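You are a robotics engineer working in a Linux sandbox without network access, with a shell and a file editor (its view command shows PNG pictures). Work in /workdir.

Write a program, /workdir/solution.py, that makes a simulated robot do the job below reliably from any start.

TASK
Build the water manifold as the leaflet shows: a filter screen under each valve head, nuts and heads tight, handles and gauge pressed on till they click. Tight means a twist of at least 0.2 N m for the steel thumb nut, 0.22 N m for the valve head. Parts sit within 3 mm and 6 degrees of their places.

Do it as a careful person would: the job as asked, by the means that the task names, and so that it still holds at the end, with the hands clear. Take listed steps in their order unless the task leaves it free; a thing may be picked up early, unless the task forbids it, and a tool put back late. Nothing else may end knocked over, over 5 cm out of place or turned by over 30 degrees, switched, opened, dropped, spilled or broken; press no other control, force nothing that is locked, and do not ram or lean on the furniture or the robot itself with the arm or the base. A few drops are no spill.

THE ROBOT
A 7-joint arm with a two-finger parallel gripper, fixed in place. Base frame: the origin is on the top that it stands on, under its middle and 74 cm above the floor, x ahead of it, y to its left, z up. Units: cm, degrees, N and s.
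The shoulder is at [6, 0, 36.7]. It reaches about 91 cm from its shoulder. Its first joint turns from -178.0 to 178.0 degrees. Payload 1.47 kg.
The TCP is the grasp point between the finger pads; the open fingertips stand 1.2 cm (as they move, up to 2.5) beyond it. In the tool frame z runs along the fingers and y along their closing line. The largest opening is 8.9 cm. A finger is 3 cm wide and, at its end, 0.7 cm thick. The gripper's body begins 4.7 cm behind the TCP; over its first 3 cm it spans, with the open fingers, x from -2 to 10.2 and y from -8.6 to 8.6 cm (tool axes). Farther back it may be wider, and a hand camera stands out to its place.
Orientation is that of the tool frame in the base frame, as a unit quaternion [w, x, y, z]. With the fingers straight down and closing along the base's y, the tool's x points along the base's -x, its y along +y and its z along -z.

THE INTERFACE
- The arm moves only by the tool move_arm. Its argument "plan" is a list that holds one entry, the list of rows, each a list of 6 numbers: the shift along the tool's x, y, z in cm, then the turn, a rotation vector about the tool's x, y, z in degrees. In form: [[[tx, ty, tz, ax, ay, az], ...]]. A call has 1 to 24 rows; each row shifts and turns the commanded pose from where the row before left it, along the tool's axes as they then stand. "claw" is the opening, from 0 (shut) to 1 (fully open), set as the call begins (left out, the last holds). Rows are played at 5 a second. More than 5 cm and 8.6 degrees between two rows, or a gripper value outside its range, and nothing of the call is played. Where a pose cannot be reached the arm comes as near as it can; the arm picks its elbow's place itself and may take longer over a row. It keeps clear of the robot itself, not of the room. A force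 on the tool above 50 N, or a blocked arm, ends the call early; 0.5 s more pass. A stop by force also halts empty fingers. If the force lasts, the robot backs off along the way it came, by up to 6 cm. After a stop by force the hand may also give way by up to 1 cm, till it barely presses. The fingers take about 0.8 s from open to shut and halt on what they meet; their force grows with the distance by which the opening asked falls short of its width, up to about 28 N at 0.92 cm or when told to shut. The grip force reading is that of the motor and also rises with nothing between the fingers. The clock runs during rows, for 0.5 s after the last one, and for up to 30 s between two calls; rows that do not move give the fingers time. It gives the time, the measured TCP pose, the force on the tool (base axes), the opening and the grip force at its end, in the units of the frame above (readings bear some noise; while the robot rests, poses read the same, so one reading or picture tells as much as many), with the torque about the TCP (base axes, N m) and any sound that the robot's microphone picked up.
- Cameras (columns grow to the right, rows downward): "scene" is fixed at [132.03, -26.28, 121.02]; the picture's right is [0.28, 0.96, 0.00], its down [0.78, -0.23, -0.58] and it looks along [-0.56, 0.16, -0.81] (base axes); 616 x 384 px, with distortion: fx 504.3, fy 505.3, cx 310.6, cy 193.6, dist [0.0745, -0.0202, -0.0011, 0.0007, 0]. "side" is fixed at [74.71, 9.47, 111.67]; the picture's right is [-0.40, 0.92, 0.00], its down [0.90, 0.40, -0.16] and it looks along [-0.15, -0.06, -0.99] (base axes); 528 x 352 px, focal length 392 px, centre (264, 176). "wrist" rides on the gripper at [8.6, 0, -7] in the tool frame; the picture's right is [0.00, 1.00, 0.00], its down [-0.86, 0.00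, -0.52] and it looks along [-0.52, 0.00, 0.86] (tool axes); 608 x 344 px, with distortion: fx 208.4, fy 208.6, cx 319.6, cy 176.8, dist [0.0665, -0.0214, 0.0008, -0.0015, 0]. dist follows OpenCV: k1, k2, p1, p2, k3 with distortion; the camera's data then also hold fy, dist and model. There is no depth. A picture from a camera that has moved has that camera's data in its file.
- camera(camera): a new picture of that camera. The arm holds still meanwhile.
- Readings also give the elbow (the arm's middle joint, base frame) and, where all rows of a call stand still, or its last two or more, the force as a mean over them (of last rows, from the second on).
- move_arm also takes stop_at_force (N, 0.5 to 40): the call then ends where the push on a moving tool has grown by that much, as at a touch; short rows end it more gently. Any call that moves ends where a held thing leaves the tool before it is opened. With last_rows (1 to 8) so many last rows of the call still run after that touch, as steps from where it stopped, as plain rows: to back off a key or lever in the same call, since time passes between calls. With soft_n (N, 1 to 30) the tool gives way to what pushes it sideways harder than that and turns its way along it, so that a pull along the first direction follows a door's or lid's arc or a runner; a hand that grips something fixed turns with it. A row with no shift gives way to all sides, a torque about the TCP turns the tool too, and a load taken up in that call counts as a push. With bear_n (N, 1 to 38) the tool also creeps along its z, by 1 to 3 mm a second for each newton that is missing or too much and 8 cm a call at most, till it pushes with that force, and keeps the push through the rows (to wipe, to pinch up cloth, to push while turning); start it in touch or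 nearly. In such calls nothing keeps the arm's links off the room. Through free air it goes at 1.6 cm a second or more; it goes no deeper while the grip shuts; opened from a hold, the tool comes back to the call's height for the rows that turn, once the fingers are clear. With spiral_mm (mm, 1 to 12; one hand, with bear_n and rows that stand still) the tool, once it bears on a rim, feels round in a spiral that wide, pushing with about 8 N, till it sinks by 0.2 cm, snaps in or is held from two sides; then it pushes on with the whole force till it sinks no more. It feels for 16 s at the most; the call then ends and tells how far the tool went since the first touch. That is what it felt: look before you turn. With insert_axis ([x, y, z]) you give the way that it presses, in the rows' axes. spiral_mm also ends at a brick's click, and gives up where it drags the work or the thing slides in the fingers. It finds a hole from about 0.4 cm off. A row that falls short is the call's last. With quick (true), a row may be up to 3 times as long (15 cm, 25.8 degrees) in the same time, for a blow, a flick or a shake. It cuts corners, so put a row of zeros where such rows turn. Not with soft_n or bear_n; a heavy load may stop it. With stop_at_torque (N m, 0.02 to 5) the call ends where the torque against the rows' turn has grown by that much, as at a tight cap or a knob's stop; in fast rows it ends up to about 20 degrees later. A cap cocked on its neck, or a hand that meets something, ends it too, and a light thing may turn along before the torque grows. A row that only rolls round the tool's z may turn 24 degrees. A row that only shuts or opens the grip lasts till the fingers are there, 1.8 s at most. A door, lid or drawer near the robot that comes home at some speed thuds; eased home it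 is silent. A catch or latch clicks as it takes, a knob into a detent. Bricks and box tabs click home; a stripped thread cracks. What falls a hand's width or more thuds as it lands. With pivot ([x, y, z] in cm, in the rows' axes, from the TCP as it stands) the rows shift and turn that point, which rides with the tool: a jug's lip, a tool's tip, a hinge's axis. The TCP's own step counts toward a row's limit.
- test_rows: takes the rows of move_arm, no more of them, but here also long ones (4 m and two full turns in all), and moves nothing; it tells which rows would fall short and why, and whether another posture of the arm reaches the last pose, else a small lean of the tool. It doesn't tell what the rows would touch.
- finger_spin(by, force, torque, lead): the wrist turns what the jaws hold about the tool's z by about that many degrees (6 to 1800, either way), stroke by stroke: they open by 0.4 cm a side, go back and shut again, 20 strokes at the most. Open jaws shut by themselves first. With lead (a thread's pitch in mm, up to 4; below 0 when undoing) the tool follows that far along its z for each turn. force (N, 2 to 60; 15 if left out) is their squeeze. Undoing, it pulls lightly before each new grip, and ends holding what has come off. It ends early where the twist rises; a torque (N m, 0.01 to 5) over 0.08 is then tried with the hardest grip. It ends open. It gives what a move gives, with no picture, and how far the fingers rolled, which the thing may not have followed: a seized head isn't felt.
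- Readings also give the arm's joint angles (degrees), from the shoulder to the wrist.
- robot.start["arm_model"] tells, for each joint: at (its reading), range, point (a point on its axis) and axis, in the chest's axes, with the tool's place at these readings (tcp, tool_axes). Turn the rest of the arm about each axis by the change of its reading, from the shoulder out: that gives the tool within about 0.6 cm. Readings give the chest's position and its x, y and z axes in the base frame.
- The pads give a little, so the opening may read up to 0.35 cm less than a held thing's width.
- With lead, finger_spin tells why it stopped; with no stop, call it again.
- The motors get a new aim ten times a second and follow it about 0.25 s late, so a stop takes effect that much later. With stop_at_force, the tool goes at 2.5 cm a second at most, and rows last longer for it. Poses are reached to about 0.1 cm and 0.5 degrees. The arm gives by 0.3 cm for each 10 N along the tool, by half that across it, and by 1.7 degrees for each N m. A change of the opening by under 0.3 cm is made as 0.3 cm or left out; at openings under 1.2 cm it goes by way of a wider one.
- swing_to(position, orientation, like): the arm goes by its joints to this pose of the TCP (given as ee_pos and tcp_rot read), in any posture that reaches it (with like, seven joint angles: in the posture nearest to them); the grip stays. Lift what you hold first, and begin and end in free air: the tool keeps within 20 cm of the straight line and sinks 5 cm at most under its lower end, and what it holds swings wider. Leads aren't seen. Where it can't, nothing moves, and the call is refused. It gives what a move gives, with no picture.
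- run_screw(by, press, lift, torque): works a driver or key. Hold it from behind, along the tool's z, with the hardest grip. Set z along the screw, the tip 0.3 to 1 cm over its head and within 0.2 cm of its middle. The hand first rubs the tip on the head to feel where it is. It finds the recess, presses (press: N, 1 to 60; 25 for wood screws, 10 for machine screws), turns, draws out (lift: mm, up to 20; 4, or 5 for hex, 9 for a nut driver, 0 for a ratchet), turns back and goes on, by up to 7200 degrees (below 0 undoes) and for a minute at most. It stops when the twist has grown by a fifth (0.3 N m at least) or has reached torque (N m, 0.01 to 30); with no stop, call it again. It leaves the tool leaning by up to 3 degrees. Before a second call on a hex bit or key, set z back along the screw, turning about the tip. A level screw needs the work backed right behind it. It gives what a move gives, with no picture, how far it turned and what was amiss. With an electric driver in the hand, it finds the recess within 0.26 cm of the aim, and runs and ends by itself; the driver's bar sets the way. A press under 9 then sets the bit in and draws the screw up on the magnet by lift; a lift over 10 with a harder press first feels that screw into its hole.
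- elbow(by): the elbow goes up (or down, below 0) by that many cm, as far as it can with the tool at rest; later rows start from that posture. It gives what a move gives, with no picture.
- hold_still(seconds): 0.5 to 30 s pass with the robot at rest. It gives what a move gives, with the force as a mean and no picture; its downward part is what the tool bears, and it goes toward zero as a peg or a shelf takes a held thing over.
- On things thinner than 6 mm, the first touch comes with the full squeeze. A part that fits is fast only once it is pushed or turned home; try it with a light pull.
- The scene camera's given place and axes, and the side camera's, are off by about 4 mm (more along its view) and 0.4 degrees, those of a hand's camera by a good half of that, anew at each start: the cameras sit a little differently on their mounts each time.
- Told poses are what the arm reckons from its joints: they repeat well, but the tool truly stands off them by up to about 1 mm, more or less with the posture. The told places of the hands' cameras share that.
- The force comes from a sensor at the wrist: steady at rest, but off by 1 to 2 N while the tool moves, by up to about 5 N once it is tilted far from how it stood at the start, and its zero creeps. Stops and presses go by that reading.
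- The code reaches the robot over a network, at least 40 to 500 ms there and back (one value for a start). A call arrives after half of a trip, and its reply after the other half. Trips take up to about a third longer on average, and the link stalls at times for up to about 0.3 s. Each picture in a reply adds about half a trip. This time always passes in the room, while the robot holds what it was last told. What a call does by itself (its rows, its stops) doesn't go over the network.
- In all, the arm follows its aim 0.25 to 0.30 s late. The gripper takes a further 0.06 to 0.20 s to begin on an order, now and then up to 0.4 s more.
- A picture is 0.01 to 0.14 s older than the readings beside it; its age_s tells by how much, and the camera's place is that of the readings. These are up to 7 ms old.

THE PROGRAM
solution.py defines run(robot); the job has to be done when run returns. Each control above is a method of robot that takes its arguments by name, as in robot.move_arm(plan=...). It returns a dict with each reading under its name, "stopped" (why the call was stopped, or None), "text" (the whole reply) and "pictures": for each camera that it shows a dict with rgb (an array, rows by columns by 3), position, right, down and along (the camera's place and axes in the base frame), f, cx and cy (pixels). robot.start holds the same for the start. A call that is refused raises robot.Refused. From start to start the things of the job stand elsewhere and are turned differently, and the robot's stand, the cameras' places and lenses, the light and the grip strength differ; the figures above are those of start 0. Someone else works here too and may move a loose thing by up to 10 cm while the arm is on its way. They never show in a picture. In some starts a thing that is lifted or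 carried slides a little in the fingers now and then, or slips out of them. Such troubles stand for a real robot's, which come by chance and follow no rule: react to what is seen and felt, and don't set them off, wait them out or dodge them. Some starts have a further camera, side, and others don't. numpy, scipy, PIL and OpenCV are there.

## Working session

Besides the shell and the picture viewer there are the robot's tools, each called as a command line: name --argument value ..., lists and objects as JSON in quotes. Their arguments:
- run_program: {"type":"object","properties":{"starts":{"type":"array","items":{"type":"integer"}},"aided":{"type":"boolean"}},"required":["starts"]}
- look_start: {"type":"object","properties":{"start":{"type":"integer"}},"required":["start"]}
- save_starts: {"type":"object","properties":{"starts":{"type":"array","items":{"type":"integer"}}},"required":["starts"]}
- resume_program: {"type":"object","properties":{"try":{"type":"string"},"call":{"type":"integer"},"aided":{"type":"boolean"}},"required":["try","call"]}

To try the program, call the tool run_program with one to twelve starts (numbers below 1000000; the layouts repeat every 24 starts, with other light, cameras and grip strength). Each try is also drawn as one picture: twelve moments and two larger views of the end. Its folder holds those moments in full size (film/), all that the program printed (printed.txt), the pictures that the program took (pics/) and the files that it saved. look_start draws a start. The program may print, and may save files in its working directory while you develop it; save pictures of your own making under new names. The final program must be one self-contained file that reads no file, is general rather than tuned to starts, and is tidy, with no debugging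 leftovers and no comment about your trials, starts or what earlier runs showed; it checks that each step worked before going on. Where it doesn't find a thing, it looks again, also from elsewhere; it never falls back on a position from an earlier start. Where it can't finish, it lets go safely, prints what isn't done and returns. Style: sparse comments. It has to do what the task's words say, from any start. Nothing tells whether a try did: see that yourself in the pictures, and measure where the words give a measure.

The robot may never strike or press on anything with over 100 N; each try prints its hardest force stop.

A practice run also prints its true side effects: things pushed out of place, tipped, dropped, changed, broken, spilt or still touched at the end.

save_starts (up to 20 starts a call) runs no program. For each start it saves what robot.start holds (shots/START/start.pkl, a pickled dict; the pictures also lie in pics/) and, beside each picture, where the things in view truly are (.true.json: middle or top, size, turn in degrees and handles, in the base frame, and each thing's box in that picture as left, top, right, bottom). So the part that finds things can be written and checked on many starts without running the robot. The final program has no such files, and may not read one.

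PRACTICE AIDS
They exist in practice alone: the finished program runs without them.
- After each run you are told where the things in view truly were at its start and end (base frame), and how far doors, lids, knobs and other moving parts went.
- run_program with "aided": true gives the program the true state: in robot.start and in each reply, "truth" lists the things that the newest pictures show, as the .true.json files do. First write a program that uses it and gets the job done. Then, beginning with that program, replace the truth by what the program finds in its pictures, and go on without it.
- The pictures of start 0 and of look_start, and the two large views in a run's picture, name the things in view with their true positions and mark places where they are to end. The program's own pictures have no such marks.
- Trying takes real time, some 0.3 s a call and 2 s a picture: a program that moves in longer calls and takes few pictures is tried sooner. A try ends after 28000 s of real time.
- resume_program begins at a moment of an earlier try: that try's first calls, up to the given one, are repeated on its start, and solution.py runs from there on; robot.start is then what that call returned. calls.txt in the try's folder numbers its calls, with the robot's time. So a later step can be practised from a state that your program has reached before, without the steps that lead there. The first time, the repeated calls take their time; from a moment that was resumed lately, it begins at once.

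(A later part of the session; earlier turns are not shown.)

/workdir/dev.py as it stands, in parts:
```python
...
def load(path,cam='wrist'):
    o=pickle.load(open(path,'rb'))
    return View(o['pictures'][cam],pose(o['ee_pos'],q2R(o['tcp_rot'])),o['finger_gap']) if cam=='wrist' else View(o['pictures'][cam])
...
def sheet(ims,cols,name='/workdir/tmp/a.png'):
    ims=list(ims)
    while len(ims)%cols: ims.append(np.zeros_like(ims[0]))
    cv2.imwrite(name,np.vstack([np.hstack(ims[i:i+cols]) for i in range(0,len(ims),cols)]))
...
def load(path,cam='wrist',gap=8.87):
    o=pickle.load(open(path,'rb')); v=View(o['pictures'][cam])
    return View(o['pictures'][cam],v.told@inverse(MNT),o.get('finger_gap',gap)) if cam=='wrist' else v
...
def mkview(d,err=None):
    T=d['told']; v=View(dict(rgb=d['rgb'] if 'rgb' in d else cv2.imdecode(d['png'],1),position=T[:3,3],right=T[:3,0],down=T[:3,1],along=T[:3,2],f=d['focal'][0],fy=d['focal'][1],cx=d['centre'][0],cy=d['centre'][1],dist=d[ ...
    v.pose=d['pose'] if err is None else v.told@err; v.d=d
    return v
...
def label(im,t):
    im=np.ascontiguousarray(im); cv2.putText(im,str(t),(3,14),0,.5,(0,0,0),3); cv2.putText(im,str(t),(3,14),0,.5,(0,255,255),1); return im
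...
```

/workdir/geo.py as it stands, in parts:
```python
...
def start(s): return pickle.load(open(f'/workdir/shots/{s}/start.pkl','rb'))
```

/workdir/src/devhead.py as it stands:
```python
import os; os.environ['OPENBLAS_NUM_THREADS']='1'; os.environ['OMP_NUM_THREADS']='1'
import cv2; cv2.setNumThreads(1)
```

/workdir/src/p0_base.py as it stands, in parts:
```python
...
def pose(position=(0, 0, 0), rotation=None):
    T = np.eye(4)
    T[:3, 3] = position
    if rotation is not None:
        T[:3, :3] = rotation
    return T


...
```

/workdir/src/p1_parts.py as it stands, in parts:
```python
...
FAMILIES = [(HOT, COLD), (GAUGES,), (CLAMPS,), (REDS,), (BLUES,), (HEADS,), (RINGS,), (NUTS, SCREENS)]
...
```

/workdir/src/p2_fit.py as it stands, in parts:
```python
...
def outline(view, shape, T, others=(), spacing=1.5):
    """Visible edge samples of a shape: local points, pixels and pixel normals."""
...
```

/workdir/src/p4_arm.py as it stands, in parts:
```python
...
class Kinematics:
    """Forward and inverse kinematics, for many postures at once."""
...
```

```bash
cd /workdir && cut -c1-190 runs/017_start0/log.txt | head -150
```

```text
 12 == step 0 hot bar (0, 4.4) call 29 t 45.3 wall 79 cpu 29 mem 204 things 20
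 14    inspect hot bar 2 17.55 0.62 hot bar er bar [0.42 0.3  0.61] tilt 0/0
 14   plan 0.53 final tilt 0.0 open 5.0 at [-29.21   9.99   2.8 ] 0.0
 15    recheck [-0.01 -0.04  0.  ] 0.6 er bar [0.43 0.33 0.6 ] tilt 0/0
 15     lower 0.02 [-0.02 -0.01] t 83.9 B [-29.22  10.04   4.44] F [-0.2, -0.5, -0.1] gap 4.99 
 15     shut t 85.6 B [-29.22  10.04   4.45] F [0.3, -0.4, 0.0] gap 2.6 
 15     lifted t 87.9 B [-29.25   9.96   9.44] F [-0.1, -0.1, -5.8] gap 2.6 
 16    hold False slip [0.01 0.08] -0.36 sup 0.28 0.31 0.31 true er bar [ 0.11 -0.41 -0.61] tilt 0/0
 16     carried t 91.0 B [ 0.03  4.47 10.69] F [0.1, -0.6, -5.3] gap 2.6 
 17    hold False slip [-0.02  0.06] -0.37 sup 0.47 0.49 0.49 true er bar [ 0.07 -0.5  -0.56] tilt 0/0
 17    align [-0.03  0.01  0.01] 0.68
 17     lower -0.0 [-0.01  0.02] t 97.6 B [0.07 4.4  5.76] F [-0.2, -0.1, -4.9] gap 2.6 stopped in row 21: touch
 17     released t 99.1 B [0.05 4.4  5.76] F [0.1, -0.2, -0.2] gap 4.03 
 18    align [-0.03 -0.01  0.04] 0.67
 18    confirm 0.59 [0.01 0.02 4.1 ] 0.03 er bar [0.38 0.37 0.56] tilt 0/0
 18 == step 1 cold bar (0, -4.4) call 45 t 100.6 wall 140 cpu 38 mem 204 things 20
 20    inspect cold bar 2 17.16 0.59 cold bar er bar [0.43 0.32 0.67] tilt 0/0
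 20   plan 1.03 final tilt 7.5 open 5.0 at [-29.23   2.02   2.8 ] 0.0
 21    recheck [-0.01  0.01  0.  ] 0.61 er bar [0.44 0.31 0.6 ] tilt 0/0
 21     lower 0.01 [0.01 0.04] t 117.8 B [-28.97   1.99   4.42] F [0.0, -0.4, -0.1] gap 4.99 
 21     shut t 119.8 B [-28.96   2.02   4.41] F [-1.2, -1.0, -0.1] gap 2.6 
 21     lifted t 121.4 B [-29.01   1.99   9.35] F [0.4, -0.2, -5.7] gap 2.6 
 22    hold False slip [ 0.02 -0.03] -0.97 sup 0.47 0.48 0.48 true er bar [ 0.11 -0.49 -0.55] tilt 0/0
 22     carried t 125.0 B [ 0.25 -4.57 10.81] F [0.3, -0.3, -5.8] gap 2.6 
 23    hold False slip [0.02 0.07] -0.81 sup 0.42 0.5 0.5 true er bar [ 0.11 -0.58 -0.49] tilt 0/0
 23    align [-0.03 -0.04 -0.03] 0.59
 23     lower 0.03 [ 0.01 -0.02] t 131.8 B [ 0.22 -4.34  5.71] F [0.3, -0.5, -5.5] gap 2.6 stopped in row 22: touch
 23     released t 133.4 B [ 0.19 -4.34  5.7 ] F [0.1, -0.5, -0.3] gap 3.97 
 24    align [-0.   -0.04 -0.01] 0.57
 24    confirm 0.63 [-0.06 -0.01  4.1 ] -0.18 er bar [0.42 0.37 0.61] tilt 0/0
 24 == step 2 clamp bar (10.3, 0) call 61 t 134.9 wall 180 cpu 43 mem 204 things 20
 26    inspect clamp bar 2 7.46 0.66 clamp bar mp bar [0.   0.   0.13] tilt 0/0
 26   plan 3.73 final tilt 30.0 open 3.9 at [-31.74 -12.38   1.92] 0.0
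 27    recheck [-0.01 -0.    0.  ] 0.69 mp bar [ 0.01  0.   -0.02] tilt 0/0
 27     lower 0.03 [-0.02 -0.  ] t 156.8 B [-31.75 -12.37   4.5 ] F [-0.1, -0.2, -0.2] gap 3.97 
 27     shut t 158.7 B [-31.77 -12.37   4.51] F [-0.4, 0.0, -0.4] gap 1.52 
 27     lifted t 160.2 B [-31.7  -12.31   9.5 ] F [0.3, -0.1, -0.9] gap 1.52 
 28    hold False slip [-0.23  0.22] -1.39 sup 0.44 0.47 0.47 true mp bar [-0.06 -0.06  0.05] tilt 0/1
 28     carried t 164.5 B [10.39 -0.17 13.45] F [0.0, -0.3, -0.7] gap 1.52 
 29    hold True slip [-0.13  0.15] -0.47 sup 0.44 0.63 0.64 true mp bar [-0.05  0.01  0.1 ] tilt 0/0
 29    align [-0.   -0.07 -0.06] 0.62
 29     lower 0.03 [ 0.04 -0.03] t 171.0 B [10.2  -0.06  8.73] F [0.1, -0.6, -0.3] gap 1.52 stopped in row 24: touch
 29     released t 172.8 B [10.21 -0.07  8.72] F [0.1, -0.4, -0.4] gap 2.91 
 30    align [-0.01 -0.06 -0.07] 0.62
 30    confirm 0.75 [-0.08  0.03  6.1 ] -0.08 mp bar [ 0.06 -0.03  0.07] tilt 0/0
 30 == step 3 clamp bar (-10.3, 0) call 79 t 174.2 wall 220 cpu 47 mem 204 things 20
 32    inspect clamp bar 2 6.14 0.65 clamp bar mp bar [-0.06 -0.09  0.11] tilt 0/0
 32   plan 3.2 final tilt 30.0 open 3.9 at [-34.04  -6.     1.92] 0.0
 33    recheck [ 0.   -0.03  0.  ] 0.7 mp bar [-0.06 -0.06 -0.02] tilt 0/0
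 33     lower -0.02 [-0.04 -0.02] t 193.5 B [-34.07  -5.94   4.45] F [0.1, -0.3, 0.1] gap 3.88 
 33     shut t 195.4 B [-34.07  -5.94   4.47] F [0.7, -0.3, 0.3] gap 1.49 
 33     lifted t 197.0 B [-34.09  -5.96   9.44] F [0.0, -0.4, -0.3] gap 1.49 
 34    hold True slip [-0.06  0.14] 0.01 sup 0.56 0.73 0.74 true mp bar [ 0.   -0.05 -0.01] tilt 0/0
 34     carried t 201.3 B [-10.35  -0.19  13.87] F [0.2, -0.5, -0.6] gap 1.49 
 35    hold False slip [-0.03  0.03] -0.33 sup 0.78 0.71 0.71 true mp bar [ 0.05 -0.01 -0.11] tilt 0/0
 35    align [-0.   -0.04  0.02] 0.58
 35     lower -0.07 [-0.   -0.14] t 208.2 B [-10.43   0.04   8.69] F [0.0, -0.2, 0.3] gap 1.49 stopped in row 24: touch
 35     released t 210.5 B [-10.28   0.23   8.56] F [-0.1, -0.1, 0.0] gap 2.91 
 36    align [-0.02 -0.   -0.  ] 0.57
 36    confirm 0.7 [0.03 0.07 6.1 ] -0.12 mp bar [-0.04 -0.02  0.  ] tilt 0/0
 36 == step 4 thumb nut (10.3, 0) call 96 t 212.0 wall 260 cpu 49 mem 204 things 20
 38    inspect thumb nut 2 1.72 0.55 thumb nut mb nut [ 0.03 -0.08 -0.07] tilt 0/0
 38   plan 0.84 final tilt 0.0 open 4.8 at [-15.23 -16.4    2.11] 0.0
 39    recheck [-0.04 -0.    0.  ] 0.58 mb nut [ 0.07 -0.08 -0.01] tilt 0/0
 39     lower 0.12 [-0.01 -0.  ] t 227.1 B [-15.2  -16.36   4.18] F [0.0, -0.4, -0.1] gap 4.8 
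 39     shut t 229.0 B [-15.21 -16.36   4.2 ] F [0.0, -0.4, 0.0] gap 2.48 
 39     lifted t 230.6 B [-15.17 -16.35   9.13] F [0.1, -0.2, -0.4] gap 2.48 
 40    hold False slip [-0.   -0.01] 0.96 sup 0.65 0.66 0.66 true mb nut [ 0.14  0.04 -0.06] tilt 0/0
 40     carried t 233.7 B [10.31 -0.04 15.3 ] F [0.1, -0.2, -0.5] gap 2.48 
 41    hold False slip [-0.02  0.02] 1.08 sup 0.6 0.62 0.62 true mb nut [0.01 0.01 0.01] tilt 0/0
 41    align [ 0.   -0.05 -0.05] 0.63
 41     lower 0.06 [0.   0.02] t 238.4 B [10.27  0.02 10.4 ] F [-0.4, -0.1, 0.5] gap 2.48 stopped in row 12: touch
 41     bear t 239.9 B [10.27  0.02 10.39] F [-1.4, 0.0, 3.2] gap 2.48 
 41     turned t 245.0 B [10.23 -0.01 10.33] F [-2.8, 0.0, 6.1] gap 2.48 
 41     pulled 0.0 t 247.0 B [10.23 -0.01 10.33] F [-0.3, -0.1, 0.0] gap 2.48 stopped in row 6: touch
 41     released t 248.5 B [10.23 -0.01 10.33] F [-0.1, -0.2, 0.2] gap 3.81 
 42    align [ 0.   -0.02 -0.08] 0.62
 42    confirm 0.58 [-0.   -0.03  8.24] -1.43 mb nut [ 0.   -0.07  0.04] tilt 0/0
 42     lower 0.05 [-0.04  0.02] t 254.9 B [10.33 -0.01 10.31] F [0.1, -0.3, -0.2] gap 3.81 
 42     spin t 304.6 B [10.25  0.05 10.08] F [-0.2, -0.4, -0.1] gap 3.81  fingers rolled: 720.0
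 42     spin t 354.4 B [10.28 -0.01  9.82] F [0.1, -0.4, -0.2] gap 3.81  fingers rolled: 720.0
 42     spin t 401.9 B [10.27  0.04  9.68] F [0.0, -0.1, 0.2] gap 3.75 the twist at the wrist rose to the torque asked for fingers rolled: 573.0
 43    align [ 0.02 -0.01 -0.07] 0.61
 43    confirm 0.55 [-0.03 -0.03  7.7 ] -0.08 mb nut [-0.04 -0.05  0.07] tilt 0/0
 43 == step 5 thumb nut (-10.3, 0) call 123 t 404.7 wall 535 cpu 52 mem 204 things 20
 45    inspect thumb nut 2 1.41 0.55 thumb nut mb nut [ 0.03  0.   -0.02] tilt 0/0
 45   plan 0.62 final tilt 0.0 open 4.8 at [ -4.32 -17.88   2.11] 0.0
 46    recheck [0.01 0.01 0.  ] 0.55 mb nut [ 0.02 -0.01 -0.01] tilt 0/0
 46     lower -0.13 [-0.06 -0.05] t 419.8 B [ -4.31 -17.82   3.93] F [-0.1, -0.2, -0.3] gap 4.8 
 46     shut t 421.5 B [ -4.33 -17.81   3.93] F [-0.4, -0.3, 0.1] gap 2.39 
 46     lifted t 423.0 B [ -4.35 -17.85   8.92] F [0.1, 0.0, -0.2] gap 2.39 
 47    hold False slip [-0.08  0.03] 1.49 sup 0.53 0.59 0.59 true mb nut [-0.02 -0.07  0.  ] tilt 0/0
 47     carried t 425.8 B [-10.23   0.11  15.22] F [0.4, -0.2, -0.8] gap 2.39 
 48    hold True slip [-0.11  0.04] 0.94 sup 0.56 0.65 0.66 true mb nut [-0.1   0.05  0.  ] tilt 0/0
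 48    align [-0.01  0.01 -0.02] 0.6
 48     lower -0.09 [ 0.01 -0.08] t 430.3 B [-10.37  -0.02  10.05] F [0.9, -1.0, -2.3] gap 2.36 stopped in row 11: touch
 48     bear t 431.9 B [-10.37  -0.02  10.05] F [-3.1, -0.9, 4.0] gap 2.36 
 48     turned t 437.0 B [-10.36   0.04  10.  ] F [-0.1, -0.5, 3.7] gap 2.33 
 48     pulled -0.01 t 439.2 B [-10.34   0.04   9.99] F [0.7, -0.8, 0.6] gap 2.33 stopped in row 7: touch
 48     released t 440.9 B [-10.25   0.09   9.99] F [0.1, 0.1, 0.1] gap 3.84 
 49    align [0.01 0.03 0.04] 0.67
 49    confirm 0.56 [-0.04 -0.06  8.13] 1.08 mb nut [-0.01 -0.13  0.03] tilt 0/0
 49     lower 0.03 [-0.    0.02] t 447.4 B [-10.31  -0.1   10.3 ] F [0.0, 0.2, -0.2] gap 3.84 
 49     spin t 497.1 B [-10.36  -0.02  10.15] F [-0.3, 0.1, 0.0] gap 3.75  fingers rolled: 720.0
 49     spin t 546.9 B [-10.3   -0.02   9.97] F [-0.3, 0.0, -0.2] gap 3.75  fingers rolled: 720.0
 49     spin t 601.1 B [-10.34   0.03   9.83] F [-0.3, -0.1, -0.1] gap 3.56 the twist at the wrist rose to the torque asked for fingers rolled: 573.0
 50    align [0.02 0.03 0.02] 0.66
 50    confirm 0.6 [-0.04  0.01  7.7 ] -1.04 mb nut [-0.06 -0.08 -0.02] tilt 0/0
 50 == step 6 filter screen (5.5, 4.4) call 150 t 604.0 wall 869 cpu 55 mem 204 things 20
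 52    inspect filter screen 2 0.39 0.66 filter screen screen [ 0.02 -0.03 -0.07] tilt 0/0
 52   plan 0.71 final tilt 0.0 open 3.9 at [ -8.7  -16.39   2.5 ] 0.0
 53    recheck [ 0.01 -0.02  0.  ] 0.59 screen [ 0.01 -0.01  0.  ] tilt 0/0
 53     lower 0.09 [ 0.02 -0.03] t 618.5 B [ -8.75 -16.38   5.15] F [-0.2, 0.1, 0.2] gap 3.88 
 53     shut t 620.2 B [ -8.75 -16.37   5.13] F [-0.2, 0.1, 0.1] gap 1.43 
 53     lifted t 621.7 B [ -8.69 -16.38  10.07] F [-0.1, -0.2, 0.1] gap 1.43 
 54    hold False slip [ 0.05 -0.02] 0.75 sup 0.59 0.59 0.6 true screen [ 0.02  0.05 -0.06] tilt 0/0
 54     carried t 624.4 B [ 5.52  4.35 15.36] F [0.2, -0.1, 0.2] gap 1.43 
 55    hold False slip [-0.02  0.07] 0.65 sup 0.58 0.57 0.6 true screen [-0.01 -0.04  0.03] tilt 1/0
 55    align [ 0.02 -0.   -0.08] 0.61
 55     lower -0.75 [-0.03 -0.02] t 629.9 B [5.5  4.45 9.55] F [0.1, -0.1, -0.1] gap 1.43 
 55     released t 631.4 B [5.5  4.46 9.54] F [0.1, 0.0, -0.2] gap 2.94 
 56    align [ 0.06 -0.03 -0.06] 0.59
 56    confirm 0.66 [0.05 0.04 6.7 ] -0.1 screen [-0.07 -0.02  0.06] tilt 0/0
 56 == step 7 filter screen (-5.5, 4.4) call 166 t 633.0 wall 898 cpu 58 mem 204 things 20
 58    inspect filter screen 2 0.43 0.64 filter screen screen [-0.05  0.01  0.01] tilt 0/0
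 58   plan 0.61 final tilt 0.0 open 3.9 at [12.36 12.32  2.5 ] 0.0
 59    recheck [-0.  0.  0.] 0.64 screen [-0.04  0.01  0.  ] tilt 0/0
 59     lower -0.03 [ 0.03 -0.02] t 650.8 B [12.33 12.32  5.03] F [-0.3, -0.1, 0.1] gap 3.91 
 59     shut t 652.5 B [12.34 12.32  5.02] F [-0.2, 0.0, 0.1] gap 1.49 
 59     lifted t 654.2 B [12.3  12.29 10.01] F [-0.2, -0.1, -0.1] gap 1.49 
 60    hold False slip [-0.12  0.08] -0.8 sup 0.57 0.59 0.6 true screen [ 0.   -0.03 -0.01] tilt 1/0
 60     carried t 656.5 B [-5.56  4.37 15.41] F [0.0, -0.5, 0.0] gap 1.49 
 61    hold False slip [-0.13  0.19] -0.61 sup 0.55 0.57 0.57 true screen [-0.01 -0.09  0.09] tilt 1/0
 61    align [ 0.01 -0.   -0.06] 0.64
 61     lower -0.79 [-0.05  0.03] t 662.3 B [-5.44  4.42  9.42] F [0.6, 0.2, -0.3] gap 1.49 stopped in row 15: touch
 61     released t 664.1 B [-5.45  4.43  9.43] F [-0.3, 0.0, 0.0] gap 2.94 
 62    align [-0.   -0.01 -0.07] 0.64
 62    confirm 0.69 [0.04 0.06 6.7 ] -0.92 screen [0.06 0.01 0.07] tilt 0/0
 62 == step 8 filter screen (5.5, -4.4) call 182 t 665.6 wall 932 cpu 60 mem 207 things 20
 64    inspect filter screen 2 0.52 0.69 filter screen screen [-0.06 -0.03 -0.02] tilt 0/0
 64   plan 0.68 final tilt 0.0 open 3.9 at [ 31.27 -16.7    2.5 ] 0.0
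 65    recheck [-0.05 -0.02  0.  ] 0.65 screen [-0.02 -0.01  0.  ] tilt 0/0
 65     lower -0.07 [0.04 0.04] t 683.9 B [ 31.29 -16.72   4.99] F [-0.4, -0.4, 0.1] gap 3.88 
 65     shut t 685.7 B [ 31.29 -16.72   4.99] F [-0.2, -0.3, 0.1] gap 1.43 
 65     lifted t 687.4 B [ 31.35 -16.7   10.03] F [0.0, 0.1, 0.2] gap 1.43 
 66    hold False slip [0.01 0.04] 1.2 sup 0.51 0.52 0.53 true screen [0.02 0.07 0.04] tilt 0/0
 66     carried t 690.9 B [ 5.54 -4.49 15.25] F [-0.3, 0.0, 0.2] gap 1.43 
 67    hold False slip [-0.05  0.05] 0.68 sup 0.63 0.63 0.64 true screen [ 0.03 -0.02 -0.04] tilt 1/0
 67    align [ 0.01 -0.05 -0.07] 0.62
 67     lower -0.61 [-0.07 -0.06] t 697.1 B [ 5.45 -4.34  9.56] F [-0.1, 0.0, 0.0] gap 1.43 
```

View /workdir/runs/017_start0/film.png

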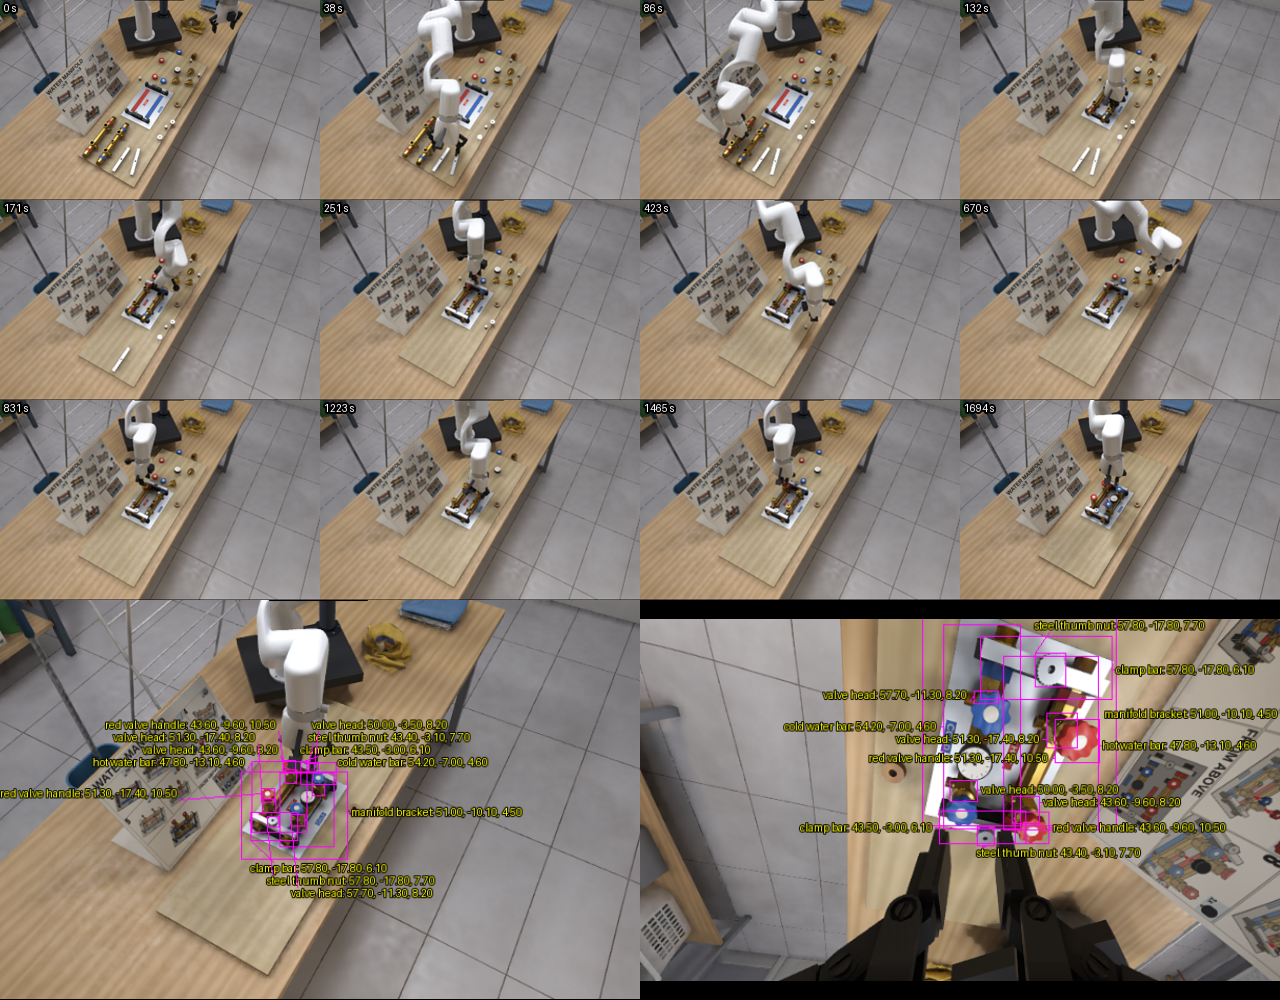

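```bash
cd /workdir && cat > lg.sh <<'EOF'
#!/bin/sh
# lg.sh run from to : log of steps from..to
awk -v a=$2 -v b=${3:-$2} '/== step/{s=$4} s>=a && s<=b' runs/$1/log.txt | sed 's/  */ /g; s/stopped in row/row/' | cut -c1-170
EOF
chmod +x lg.sh; ./lg.sh 017_start0 10; ./lg.sh 017_start0 17 18 | grep -v align; grep -h END runs/017*/log.txt; grep -h "step 18" runs/017*/log.txt
```

```text
 74 == step 10 valve head (5.5, 4.4) call 215 t 733.0 wall 1003 cpu 64 mem 214 things 20
 76 inspect valve head 2 1.19 0.66 valve head e head [-0.02 -0.03 0.01] tilt 90/90
 76 plan 13.79 12.0 tilt 37.5 open 6.0 at [20.61 -6.29 2.79] 90.0
 77 recheck [ 0.05 -0.06 0. ] 0.13 e head [ 1.53 -2.57 0.01] tilt 90/90
 77 TROUBLE the valve head isn't where it was t 749.2 B [20.51 -6.18 9.33] F [-0.4, 0.7, 0.5] gap 6.01 
 79 forget valve head [40.62 8.73 2.79] 0.05
 79 inspect valve head 2 1.18 0.62 valve head e head [-0.05 -0.11 0.03] tilt 90/90
 79 plan 11.26 12.0 tilt 22.5 open 6.0 at [ 23.17 -13.49 2.77] 90.0
 80 recheck [-0.01 0. 0. ] 0.51 e head [-0.05 -0.11 0.03] tilt 90/90
 80 lower 0.0 [-0.03 -0.01] t 773.0 B [ 23.29 -13.6 4.65] F [-0.4, 0.0, 0.2] gap 6.01 
 80 shut t 774.9 B [ 23.28 -13.6 4.65] F [-0.2, 0.0, 0.3] gap 3.6 
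 80 lifted t 776.4 B [ 23.35 -13.56 9.67] F [-0.4, 0.0, -1.1] gap 3.6 
 81 hold False slip [ 0.08 -0.05] 0.58 sup 0.51 0.51 0.51 true e head [ 0.04 0.05 -0.03] tilt 90/90
 81 carried t 781.1 B [-21.55 6.1 9.16] F [-0.6, -0.1, -1.5] gap 3.6 
 82 hold False slip [ 0. -0.08] -0.02 sup 0.52 0.53 0.53 true e head [ 0.03 -0.04 -0.09] tilt 12/12
 82 lower -0.01 [0.09 0.06] t 785.5 B [-21.52 6.09 4.15] F [-0.1, 0.0, 0.3] gap 3.6 row 11: touch
 82 released t 787.2 B [-21.52 6.09 4.15] F [-0.1, -0.1, -0.2] gap 5.05 
 84 inspect valve head 2 0.73 0.56 valve head e head [ 0.07 -0.02 -0. ] tilt 0/0
 84 plan 1.14 final tilt 0.0 open 6.0 at [-21.79 7.38 3.67] 0.0
 85 recheck [ 0.04 -0.04 0. ] 0.54 e head [0.03 0.02 0.03] tilt 0/0
 85 lower -0.01 [ 0.02 -0.05] t 804.9 B [-21.9 7.4 4.25] F [-0.3, 0.2, -0.1] gap 6.01 
 85 shut t 806.6 B [-21.89 7.4 4.24] F [-0.6, 0.1, 0.1] gap 3.13 
 85 lifted t 808.3 B [-21.93 7.42 9.2 ] F [0.0, 0.0, -1.0] gap 3.13 
 86 hold False slip [-0.05 -0. ] -0.02 sup 0.57 0.55 0.56 true e head [0.04 0. 0.03] tilt 1/0
 86 carried t 813.9 B [ 5.47 4.38 14.5 ] F [-0.4, 0.0, -0.9] gap 3.13 
 87 hold False slip [-0.08 0.07] 0.88 sup 0.49 0.48 0.5 true e head [-0.03 0.01 0.03] tilt 0/0
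 87 align [ 0.01 -0.01 -0.07] 0.58
 87 lower 0.07 [0.01 0.03] t 818.8 B [5.5 4.36 9.52] F [-0.1, 0.2, 0.4] gap 3.13 row 12: touch
 87 bear t 820.3 B [5.49 4.36 9.32] F [-1.2, 0.2, 4.2] gap 3.13 
 87 turned t 825.5 B [5.53 4.46 9.21] F [-0.7, 2.9, 3.5] gap 3.13 
 87 pulled 0.0 t 827.2 B [5.53 4.46 9.21] F [0.1, 0.5, 0.0] gap 3.13 row 5: touch
 87 released t 829.3 B [5.53 4.46 9.21] F [-0.4, 0.1, 0.0] gap 4.96 
 88 align [ 0.01 0.02 -0.02] 0.65
 88 confirm 0.51 [ 0.01 -0. 8.64] 28.93 e head [ 0.02 -0.09 -0.02] tilt 0/0
 88 lower -0.06 [-0.07 0.03] t 837.7 B [5.61 4.43 9.3 ] F [-0.4, 0.0, -0.1] gap 4.96 
 88 spin t 888.7 B [5.47 4.41 8.87] F [-0.2, 0.2, -0.1] gap 5.27 fingers rolled: 720.0
 88 spin t 915.8 B [5.43 4.41 8.8 ] F [-0.4, -0.1, 0.1] gap 4.77 the twist at the wrist rose to the torque asked for fingers rolled: 203.0
 89 align [-0.05 0.01 -0. ] 0.67
 89 confirm 0.53 [0.01 0.01 8.2 ] 3.1 e head [ 0.08 -0.06 0. ] tilt 0/0
146 == step 17 blue handle (-5.5, -4.4) call 471 t 1562.9 wall 2133 cpu 106 mem 299 things 20
148 inspect blue handle 2 0.83 0.55 blue handle ?
148 plan 2.86 final tilt 22.5 open 6.1 at [44.27 2.82 0.92] 0.0
149 recheck [-0.03 -0.02 0. ] 0.54 ?
149 lower 0.07 [-0.04 -0.08] t 1583.2 B [44.25 2.93 3.22] F [-0.3, -0.1, 0.3] gap 6.08 
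149 shut t 1584.9 B [44.25 2.92 3.22] F [-0.4, -0.2, 0.3] gap 3.56 
149 lifted t 1586.4 B [44.29 2.99 8.16] F [-0.2, -0.5, 0.3] gap 3.56 
150 hold False slip [ 0.09 -0.05] -0.23 sup 0.52 0.57 0.57 true ?
150 carried t 1590.4 B [-5.55 -4.46 17.81] F [0.0, 0.1, -0.1] gap 3.56 
151 hold False slip [ 0.11 -0.14] -0.34 sup 0.48 0.51 0.52 true ?
151 lower 0.01 [ 0.06 -0.03] t 1596.2 B [-5.57 -4.34 12.88] F [-0.2, -0.3, 1.0] gap 3.56 row 17: touch
151 released t 1597.9 B [-5.57 -4.34 12.87] F [-0.2, -0.2, 0.5] gap 5.08 
152 confirm 0.57 [-0.01 0. 10.58] 0.69 e head [ 0.03 -0.01 -2.33] tilt 0/0
152 lower 0.08 [0.06 0.02] t 1604.9 B [-5.57 -4.38 14.02] F [-0.1, -0.3, 1.0] gap 1.55 row 10: touch
152 press t 1606.4 B [-5.59 -4.39 14.01] F [-2.0, 0.0, 4.9] gap 1.55 
152 press t 1608.0 B [-5.6 -4.39 14.01] F [-4.1, 0.8, 9.0] gap 1.55 
152 press t 1609.5 B [-5.61 -4.39 14. ] F [-6.3, 1.3, 13.3] gap 1.61 
152 press t 1611.0 B [-5.62 -4.39 14. ] F [-6.5, 1.3, 16.4] gap 1.61 
152 press t 1612.5 B [-5.63 -4.39 13.99] F [-8.4, 1.5, 20.4] gap 1.61 
152 press t 1614.0 B [-5.68 -4.39 13.96] F [-10.5, 2.2, 24.7] gap 1.64 
152 press t 1615.5 B [-5.69 -4.39 13.95] F [-12.2, 3.0, 28.5] gap 1.67 
152 press t 1617.1 B [-5.71 -4.39 13.95] F [-13.3, 3.2, 30.7] gap 1.67 
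152 press t 1619.1 B [-5.94 -4.21 13.84] F [-13.3, -0.2, 30.5] gap 1.12 heard: snap
153 confirm 0.54 [-0.05 -0.03 10.5 ] -0.12 e head [ 0.05 0.01 -2.25] tilt 0/0
153 == step 18 gauge (0, -4.4) call 502 t 1620.5 wall 2216 cpu 110 mem 307 things 20
155 inspect gauge 2 5.29 0.8 gauge ?
155 plan 0.42 final tilt 0.0 open 6.3 at [27.54 -4.4 3.2 ] 0.0
156 recheck [-0.03 -0. 0. ] 0.81 ?
156 lower -0.02 [-0.1 0.03] t 1639.9 B [27.66 -4.33 5.89] F [-0.4, -0.6, 0.5] gap 6.35 
156 shut t 1641.6 B [27.66 -4.32 5.91] F [0.0, -0.4, 0.4] gap 3.97 
156 lifted t 1643.2 B [27.63 -4.34 10.93] F [-0.2, -0.3, 0.3] gap 3.97 
157 hold False slip [ 0.08 -0.09] 0.79 sup 0.64 0.67 0.67 true ?
157 carried t 1646.2 B [ 0.04 -4.27 15.27] F [-0.3, -0.2, -0.1] gap 3.97 
158 hold False slip [ 0.04 -0.03] 1.19 sup 0.57 0.61 0.62 true ?
158 lower 1.06 [ 0.06 -0. ] t 1651.1 B [-0.01 -4.39 11.3 ] F [-1.0, -0.8, 0.6] gap 3.97 row 12: touch
158 lower 0.99 [-0.01 -0.01] t 1652.8 B [ 0.03 -4.34 11.23] F [0.4, -2.1, -0.7] gap 3.97 row 5: touch
158 spiral 0.07 [0.06 0.01] t 1671.3 B [-0.01 -4.4 10.31] F [1.6, -3.6, -0.3] gap 3.97 the tool went since the first touch: [0.06, 0.01, 0.01]
158 released t 1673.0 B [ 0.15 -4.47 10.24] F [-0.6, -0.5, 0.2] gap 5.33 
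159 confirm 0.71 [ 0.01 -0.03 7.58] 0.1 ?
159 lower 0.02 [ 0.1 -0.03] t 1680.0 B [-0.15 -4.46 12.08] F [-0.4, -0.5, 0.7] gap 2.64 row 9: touch
159 press t 1681.5 B [-0.18 -4.46 12.07] F [-1.9, -0.4, 4.7] gap 2.64 
159 press t 1683.0 B [-0.18 -4.46 12.07] F [-2.6, -0.1, 8.5] gap 2.64 
159 press t 1684.5 B [-0.19 -4.47 12.06] F [-4.6, 0.3, 12.9] gap 2.64 
159 press t 1686.0 B [-0.19 -4.49 12.05] F [-6.6, 0.8, 17.4] gap 2.67 
159 press t 1688.2 B [-0.25 -4.52 11.99] F [-6.2, 0.8, 19.2] gap 2.79 
159 press t 1690.4 B [-0.27 -4.51 11.88] F [-6.9, 0.6, 21.4] gap 2.88 heard: snap
160 confirm 0.67 [ 0.03 -0. 7.35] -0.47 er bar [ 0.44 0.32 -2.72] tilt 0/0
160 END 0 left t 1694.2 B [-0.02 -4.34 25.48] F [-0.6, -0.1, 0.3] gap 2.6 
160     END 0 left t 1694.2 B [-0.02 -4.34 25.48] F [-0.6, -0.1, 0.3] gap 2.6 
157     END 0 left t 1602.0 B [ 0.05 -4.35 26.54] F [-0.1, -0.1, -0.2] gap 2.61 
172     END 4 left t 1779.3 B [32.46  8.89 27.96] F [0.1, -0.4, -0.7] gap 8.88 
158     END 0 left t 1751.4 B [-0.06 -4.4  25.91] F [1.2, -0.1, 1.2] gap 2.63 
153 == step 18 gauge (0, -4.4) call 502 t 1620.5 wall 2216 cpu 110 mem 307 things 20
150 == step 18 gauge (0, -4.4) call 489 t 1552.3 wall 2286 cpu 124 mem 361 things 20
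151 == step 18 gauge (0, -4.4) call 504 t 1686.0 wall 2437 cpu 114 mem 355 things 20
```

```bash
cd /workdir && grep -n "TROUBLE\|== step\|search\|forget" runs/017_start3/log.txt | sed 's/  */ /g' | cut -c1-200 | grep -B1 -v "== step"
```

```text
31: 24 == step 2 clamp bar (10.3, 0) call 61 t 157.2 wall 251 cpu 88 mem 204 things 20
32: 26 forget thumb nut [70.81 1.49 2.06] 0.1
48: 30 == step 3 clamp bar (-10.3, 0) call 79 t 198.0 wall 298 cpu 92 mem 204 things 20
80: 38 TROUBLE the clamp bar doesn't go into its seat t 295.5 B [-10.14 2.7 12.4 ] F [0.1, -0.5, -1.3] gap 1.48 
--
321:132 == step 13 valve head (-5.5, -4.4) call 414 t 1443.9 wall 2059 cpu 140 mem 335 things 20
349:149 TROUBLE the valve head slipped out of the fingers t 1545.3 B [ 35.03 -13.03 9.32] F [0.3, -0.1, -0.7] gap 0.0 stopped in row 4: the held thing left the tool
350:149 search valve head 0
--
396:170 == step 15 red handle (-5.5, 4.4) call 529 t 1754.2 wall 2454 cpu 164 mem 335 things 20
399:172 TROUBLE the arm didn't get to its place t 1761.8 B [32.42 8.91 9.62] F [0.0, -0.4, -0.4] gap 8.88 
401:172 search red handle 0
402:172 search red handle 1
403:172 search red handle 2
404:172 search red handle 3
```

```bash
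cd /workdir && ./lg.sh 017_start3 3 | head -50; ./lg.sh 017_start3 13 | grep -v "align\|lifted\|shut"| head -42;  ./lg.sh 017_start3 15; tail -8 runs/017_start3/calls.txt
```

```text
 30 == step 3 clamp bar (-10.3, 0) call 79 t 198.0 wall 298 cpu 92 mem 204 things 20
 32 inspect clamp bar 2 5.11 0.59 clamp bar mp bar [-0.09 0.09 0.02] tilt 0/5
 32 plan 5.02 final tilt 37.5 open 3.9 at [-33.93 -11.42 1.92] 0.0
 33 recheck [-0.12 -0.03 0. ] 0.62 mp bar [ 0.03 0.12 -0.02] tilt 0/0
 33 lower 0.08 [-0.03 0. ] t 216.0 B [-31.56 -11.29 4.53] F [0.3, -0.4, -0.1] gap 3.92 
 33 shut t 218.0 B [-31.55 -11.29 4.51] F [0.0, -0.1, 0.0] gap 1.52 
 33 lifted t 219.6 B [-31.55 -11.29 9.48] F [0.5, -0.7, -1.0] gap 1.52 
 34 hold False slip [-0.08 0.02] -0.29 sup 0.39 0.42 0.42 true mp bar [ 0. 0.21 -0.01] tilt 0/0
 34 carried t 223.5 B [-10.44 -2.48 13.96] F [0.9, -0.1, 0.3] gap 1.52 
 35 hold True slip [ 0.21 -0.2 ] 10.79 sup 0.14 0.34 0.57 true mp bar [ 0.07 -0.14 0.28] tilt 0/0
 35 align [ 0.06 0.07 -0.05] 0.38
 35 lower 2.51 [-0.38 0.04] t 227.9 B [-10.01 -2.3 10.69] F [0.5, -0.5, 0.3] gap 1.52 row 8: touch
 35 lower 2.55 [-0.37 -0.11] t 229.0 B [-10.13 -2.21 10.73] F [0.5, -0.8, 0.4] gap 1.52 
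 35 spiral 2.54 [-0.31 -0.18] t 246.6 B [-10.22 -2.21 10.72] F [1.6, 1.0, 4.5] gap 1.48 the tool went since the first touch: [0.05, -0.09, 0.0]
 35 carried t 255.2 B [-10.31 2.43 13.22] F [-0.1, -0.5, -0.8] gap 1.48 
 36 hold True slip [-0.45 0.44] 0.47 sup 0.12 0.2 0.51 true mp bar [-0.2 0.01 0.2 ] tilt 11/0
 36 align [-0.05 0.06 0.08] 0.4
 36 lower 2.14 [ 0.07 -0.04] t 259.3 B [-10.3 3.11 10.38] F [0.2, -0.6, -0.2] gap 1.48 row 9: touch
 36 lower 2.19 [-0.06 -0.07] t 261.0 B [-10.23 3.22 10.43] F [0.0, -0.9, 0.3] gap 1.48 row 5: touch
 36 spiral 1.17 [0.32 0.25] t 266.9 B [-10.25 2.73 9.41] F [0.6, 0.6, 0.9] gap 1.48 row 5: it sank and bears again, or is held from two sides the tool went since the firs
 36 carried t 269.6 B [-10.37 3.17 13.24] F [0.1, -0.7, -1.2] gap 1.48 
 37 hold False slip [-0.03 0.03] -0.28 sup 0.46 0.47 0.49 true mp bar [ 0.17 0.1 -0.21] tilt 12/0
 37 align [-0.04 0.04 0.09] 0.38
 37 lower 2.12 [0.08 0.04] t 273.6 B [-10.26 3.06 10.37] F [0.1, -0.8, 0.1] gap 1.48 row 9: touch
 37 lower 2.14 [ 0. -0.03] t 275.4 B [-10.26 3.16 10.39] F [0.0, -0.6, 0.3] gap 1.48 row 5: touch
 37 spiral 1.17 [0.31 0.3 ] t 280.7 B [-10.22 2.71 9.42] F [0.4, 0.1, 0.4] gap 1.48 row 5: it sank and bears again, or is held from two sides the tool went since the firs
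 37 carried t 283.2 B [-10.33 3.05 13.21] F [-0.1, -0.4, -1.0] gap 1.48 
 38 hold False slip [ 0.05 -0.05] 0.01 sup 0.41 0.44 0.44 true mp bar [ 0.24 0. -0.2 ] tilt 12/0
 38 align [-0.05 0.03 0.08] 0.38
 38 lower 2.11 [ 0.01 -0.02] t 287.2 B [-10.27 3.16 10.35] F [0.1, -0.5, 0.1] gap 1.48 row 9: touch
 38 lower 2.13 [-0.01 -0.03] t 288.9 B [-10.26 3.18 10.37] F [0.2, -0.4, 0.2] gap 1.48 row 4: touch
 38 spiral 1.18 [0.29 0.38] t 294.2 B [-10.15 2.68 9.42] F [0.7, -0.7, 0.7] gap 1.48 row 5: it sank and bears again, or is held from two sides the tool went since the fir
 38 TROUBLE the clamp bar doesn't go into its seat t 295.5 B [-10.14 2.7 12.4 ] F [0.1, -0.5, -1.3] gap 1.48 
 38 carried t 306.7 B [-23.27 0.24 15.89] F [0.5, -0.7, -1.0] gap 1.48 
 39 hold True slip [-0.04 0.06] -1.94 sup 0.02 0.45 0.54 true mp bar [ 0.27 -0.24 -0.22] tilt 77/90
 39 lower -0.34 [0.09 0.06] t 311.4 B [-23.19 0.09 10.59] F [0.5, -0.5, -1.0] gap 1.48 
 39 released t 313.1 B [-23.19 0.09 10.59] F [0.4, -0.5, -0.3] gap 2.92 
 41 inspect clamp bar 2 6.77 0.6 clamp bar mp bar [0.04 0.14 0.01] tilt 0/0
 41 plan 2.24 final tilt 15.0 open 3.9 at [-30.38 -4.64 1.92] 0.0
 42 recheck [0.02 0.02 0. ] 0.83 mp bar [ 0.01 0.12 -0.02] tilt 0/0
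 42 lower 0.01 [0.02 0.03] t 329.4 B [-30.72 -4.94 4.32] F [0.1, -0.2, -0.1] gap 3.88 
 42 shut t 331.6 B [-30.74 -4.94 4.36] F [0.8, -0.4, -0.2] gap 1.52 
 42 lifted t 333.3 B [-30.7 -4.94 9.29] F [0.0, -0.4, -0.9] gap 1.52 
 43 hold False slip [-0.02 -0.06] -0.53 sup 0.47 0.49 0.49 true mp bar [ 0.02 -0.07 -0.05] tilt 1/0
 43 carried t 336.3 B [-10.26 -0.43 13.55] F [0.0, -0.2, -1.0] gap 1.52 
 44 hold False slip [-0. -0.07] -1.82 sup 0.48 0.46 0.5 true mp bar [-0. -0.03 0.01] tilt 0/0
 44 align [ 0.05 0.11 -0.03] 0.46
 44 lower 0.06 [ 0.07 -0.09] t 343.5 B [-10.36 -0.55 8.57] F [0.3, -0.2, 0.1] gap 1.52 row 24: touch
 44 released t 345.1 B [-10.28 -0.48 8.56] F [0.4, -0.2, -0.2] gap 2.92 
 45 align [ 0.03 0.12 -0.06] 0.46
132 == step 13 valve head (-5.5, -4.4) call 414 t 1443.9 wall 2059 cpu 140 mem 335 things 20
134 inspect valve head 2 2.17 0.48 valve head e head [-0.03 0.09 0.06] tilt 126/125
134 plan 12.41 90.0 tilt 12.32 open 6.0 at [ 39.05 -19.65 1.64] 124.82
135 recheck [0.02 0.01 0. ] 0.47 e head [-0.05 0.08 0.06] tilt 126/125
135 lower -0.1 [-0.04 -0.06] t 1461.7 B [ 39.16 -19.28 4.07] F [0.3, -0.2, -0.5] gap 5.96 
136 hold False slip [ 0.01 -0.06] -1.12 sup 0.38 0.39 0.4 true e head [-0.03 -0.09 -0.07] tilt 126/125
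136 carried t 1468.2 B [ 34.86 -11.28 9.59] F [0.5, -0.5, -1.8] gap 3.48 
137 hold False slip [-0.02 -0.02] -1.14 sup 0.39 0.4 0.41 true e head [-0.02 -0.1 -0. ] tilt 91/90
137 lower 0.14 [0.02 0.05] t 1472.6 B [ 34.92 -11.33 4.72] F [0.4, -0.2, -0.7] gap 3.48 row 9: touch
137 released t 1474.3 B [ 34.91 -11.32 4.72] F [0.5, -0.2, -0.6] gap 5.0 
141 inspect valve head 4 0.46 0.42 valve head e head [-0.02 0.05 0.06] tilt 90/90
141 plan 8.33 0.0 tilt 45.0 open 6.0 at [ 34.6 -12.99 2.74] 90.0
142 recheck [0.04 0.01 0. ] 0.41 e head [-0.05 0.04 0.06] tilt 90/90
142 lower 0.0 [-0.03 0.06] t 1501.8 B [ 34.67 -13.67 4.32] F [0.3, -0.7, -0.9] gap 6.0 
143 hold True slip [ 0.06 -0.14] -1.24 sup 0.24 0.37 0.37 true e head [ 0.03 -0.07 -0.03] tilt 90/90
143 carried t 1510.2 B [ 34.91 -11.42 9.18] F [0.4, -0.3, -1.8] gap 3.6 
144 hold False slip [-0.14 0.07] 1.96 sup 0.38 0.45 0.45 true e head [-0.07 -0.06 0.05] tilt 1/0
144 lower 0.1 [0.13 0.05] t 1514.7 B [ 34.86 -11.55 4.26] F [0.1, -0.4, -0.7] gap 3.6 row 10: touch
144 released t 1516.6 B [ 34.86 -11.55 4.25] F [0.1, -0.5, -0.7] gap 5.04 
148 inspect valve head 4 0.36 0.4 valve head e head [0.01 0.02 0.09] tilt 0/0
148 plan 1.08 final tilt 0.0 open 6.0 at [ 34.93 -13.12 3.67] 0.0
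149 recheck [-0.01 0.01 0. ] 0.41 e head [0.01 0. 0.03] tilt 0/0
149 lower 0.03 [-0.07 -0.02] t 1541.6 B [ 34.97 -13.06 4.29] F [0.5, -0.1, -0.6] gap 6.0 
149 TROUBLE the valve head slipped out of the fingers t 1545.3 B [ 35.03 -13.03 9.32] F [0.3, -0.1, -0.7] gap 0.0 row 4: the held thing left the tool
149 search valve head 0
156 inspect valve head 4 0.28 0.39 valve head e head [-0.07 0.11 0.05] tilt 0/0
156 plan 1.08 final tilt 0.0 open 6.0 at [ 34.95 -13.1 3.67] 0.0
157 recheck [0.03 0.04 0. ] 0.4 e head [-0.1 0.07 0.03] tilt 0/0
157 lower 0.01 [ 0.02 -0.01] t 1580.0 B [ 34.94 -13.16 4.27] F [0.2, -0.2, -0.5] gap 6.0 
158 hold False slip [ 0.03 -0.03] 0.52 sup 0.41 0.44 0.45 true e head [-0.01 -0.1 -0.01] tilt 0/0
158 carried t 1587.1 B [-5.65 -4.27 14.62] F [0.2, -0.3, -1.6] gap 3.12 
159 hold False slip [-0.04 0.06] 1.16 sup 0.34 0.35 0.35 true e head [ 0.06 -0.12 0.01] tilt 0/0
159 lower -0.13 [0.04 0.03] t 1592.8 B [-5.57 -4.54 9.37] F [-0.8, -0.7, -0.2] gap 3.12 row 12: touch
159 bear t 1594.5 B [-5.58 -4.54 9.37] F [-3.8, -0.4, 5.7] gap 3.12 
159 turned t 1599.8 B [-5.52 -4.43 9.25] F [-2.8, -1.7, 3.2] gap 3.12 
159 pulled 0.0 t 1602.2 B [-5.53 -4.44 9.25] F [-0.2, -1.4, -0.7] gap 3.12 row 8: touch
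159 released t 1604.0 B [-5.51 -4.55 9.29] F [0.1, -0.2, -0.6] gap 4.96 
160 confirm 0.41 [ 0.02 -0.01 8.64] 30.57 e head [ 0.03 0.13 -0.06] tilt 0/0
160 lower 0.04 [0.03 0. ] t 1613.9 B [-5.61 -4.5 9.43] F [0.2, -0.2, -0.6] gap 4.96 
160 spin t 1665.3 B [-5.53 -4.51 9.21] F [0.2, -0.2, -0.6] gap 5.32 fingers rolled: 720.0
160 spin t 1691.8 B [-5.61 -4.52 9.19] F [-0.1, -0.1, -0.6] gap 5.28 the twist at the wrist rose to the torque asked for fingers rolled: 208.0
161 confirm 0.41 [ 0.02 -0.01 8.2 ] 16.67 e head [ 0.03 0.15 -0.02] tilt 0/0
170 == step 15 red handle (-5.5, 4.4) call 529 t 1754.2 wall 2454 cpu 164 mem 335 things 20
172 inspect red handle 2 0.35 0.43 red handle ?
172 plan 0.59 final tilt 0.0 open 6.1 at [31.34 8.76 2.12] 0.0
172 TROUBLE the arm didn't get to its place t 1761.8 B [32.42 8.91 9.62] F [0.0, -0.4, -0.4] gap 8.88 
172 inspect red handle 0 0 0 None None
172 search red handle 0
172 search red handle 1
172 search red handle 2
172 search red handle 3
172 END 4 left t 1779.3 B [32.46 8.89 27.96] F [0.1, -0.4, -0.7] gap 8.88 
528 1754.2 s move_arm
529 1754.5 s camera
530 1758.5 s move_arm
531 1758.8 s camera
532 1761.8 s move_arm
533 1762.1 s camera
534 1766.4 s move_arm
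535 1779.3 s move_arm
```

```bash
cd /workdir && cat > v_hold.py <<'EOF'
from dev import *
K={k.name:k for f in FAMILIES for k in f}
def getv(run,i):
    return mkview(pickle.load(open('runs/%s/w%03d.pkl'%(run,i),'rb')))
if __name__=='__main__':
  ims=[]
  for i in eval(sys.argv[2]):
    v=getv(sys.argv[1],i); d=v.d; im=np.ascontiguousarray(v.rgb[:,:,::-1])
    for j,(n,T,f) in enumerate(d['things']):
        held=d['load'] and d['load'][0]==j
        if held: T=v.tool@d['load'][1]
        if (T[:3,3]-v.eye)@v.pose[:3,2]>5 and (held or len(sys.argv)>3):
          for u in outline(v,K[n].shape,T,spacing=3)[1]: im[int(round(u[1])),int(round(u[0]))]=(0,255,0) if held else (255,0,255)
    ims.append(label(im,i))
  if os.path.exists('tmp/a.png'): os.remove('tmp/a.png')
  sheet(ims,2 if len(ims)<5 else 3)
EOF
python v_hold.py 017_start3 "[34,35,36,37]"; python - <<'EOF'
from v_hold import *
v=getv('017_start3',172); print(v.d['joints'])
st=pickle.load(open('shots/3/start.pkl','rb')); k=Kinematics(st); print(k.low,k.high)
EOF
```

```text
[  28.7   -1.9   10.3  168.8  -31.    14.5 -169. ]
[-168. -109. -168.   33. -168.  -88. -168.] [168. 111. 168. 174. 168. 171. 168.]
```

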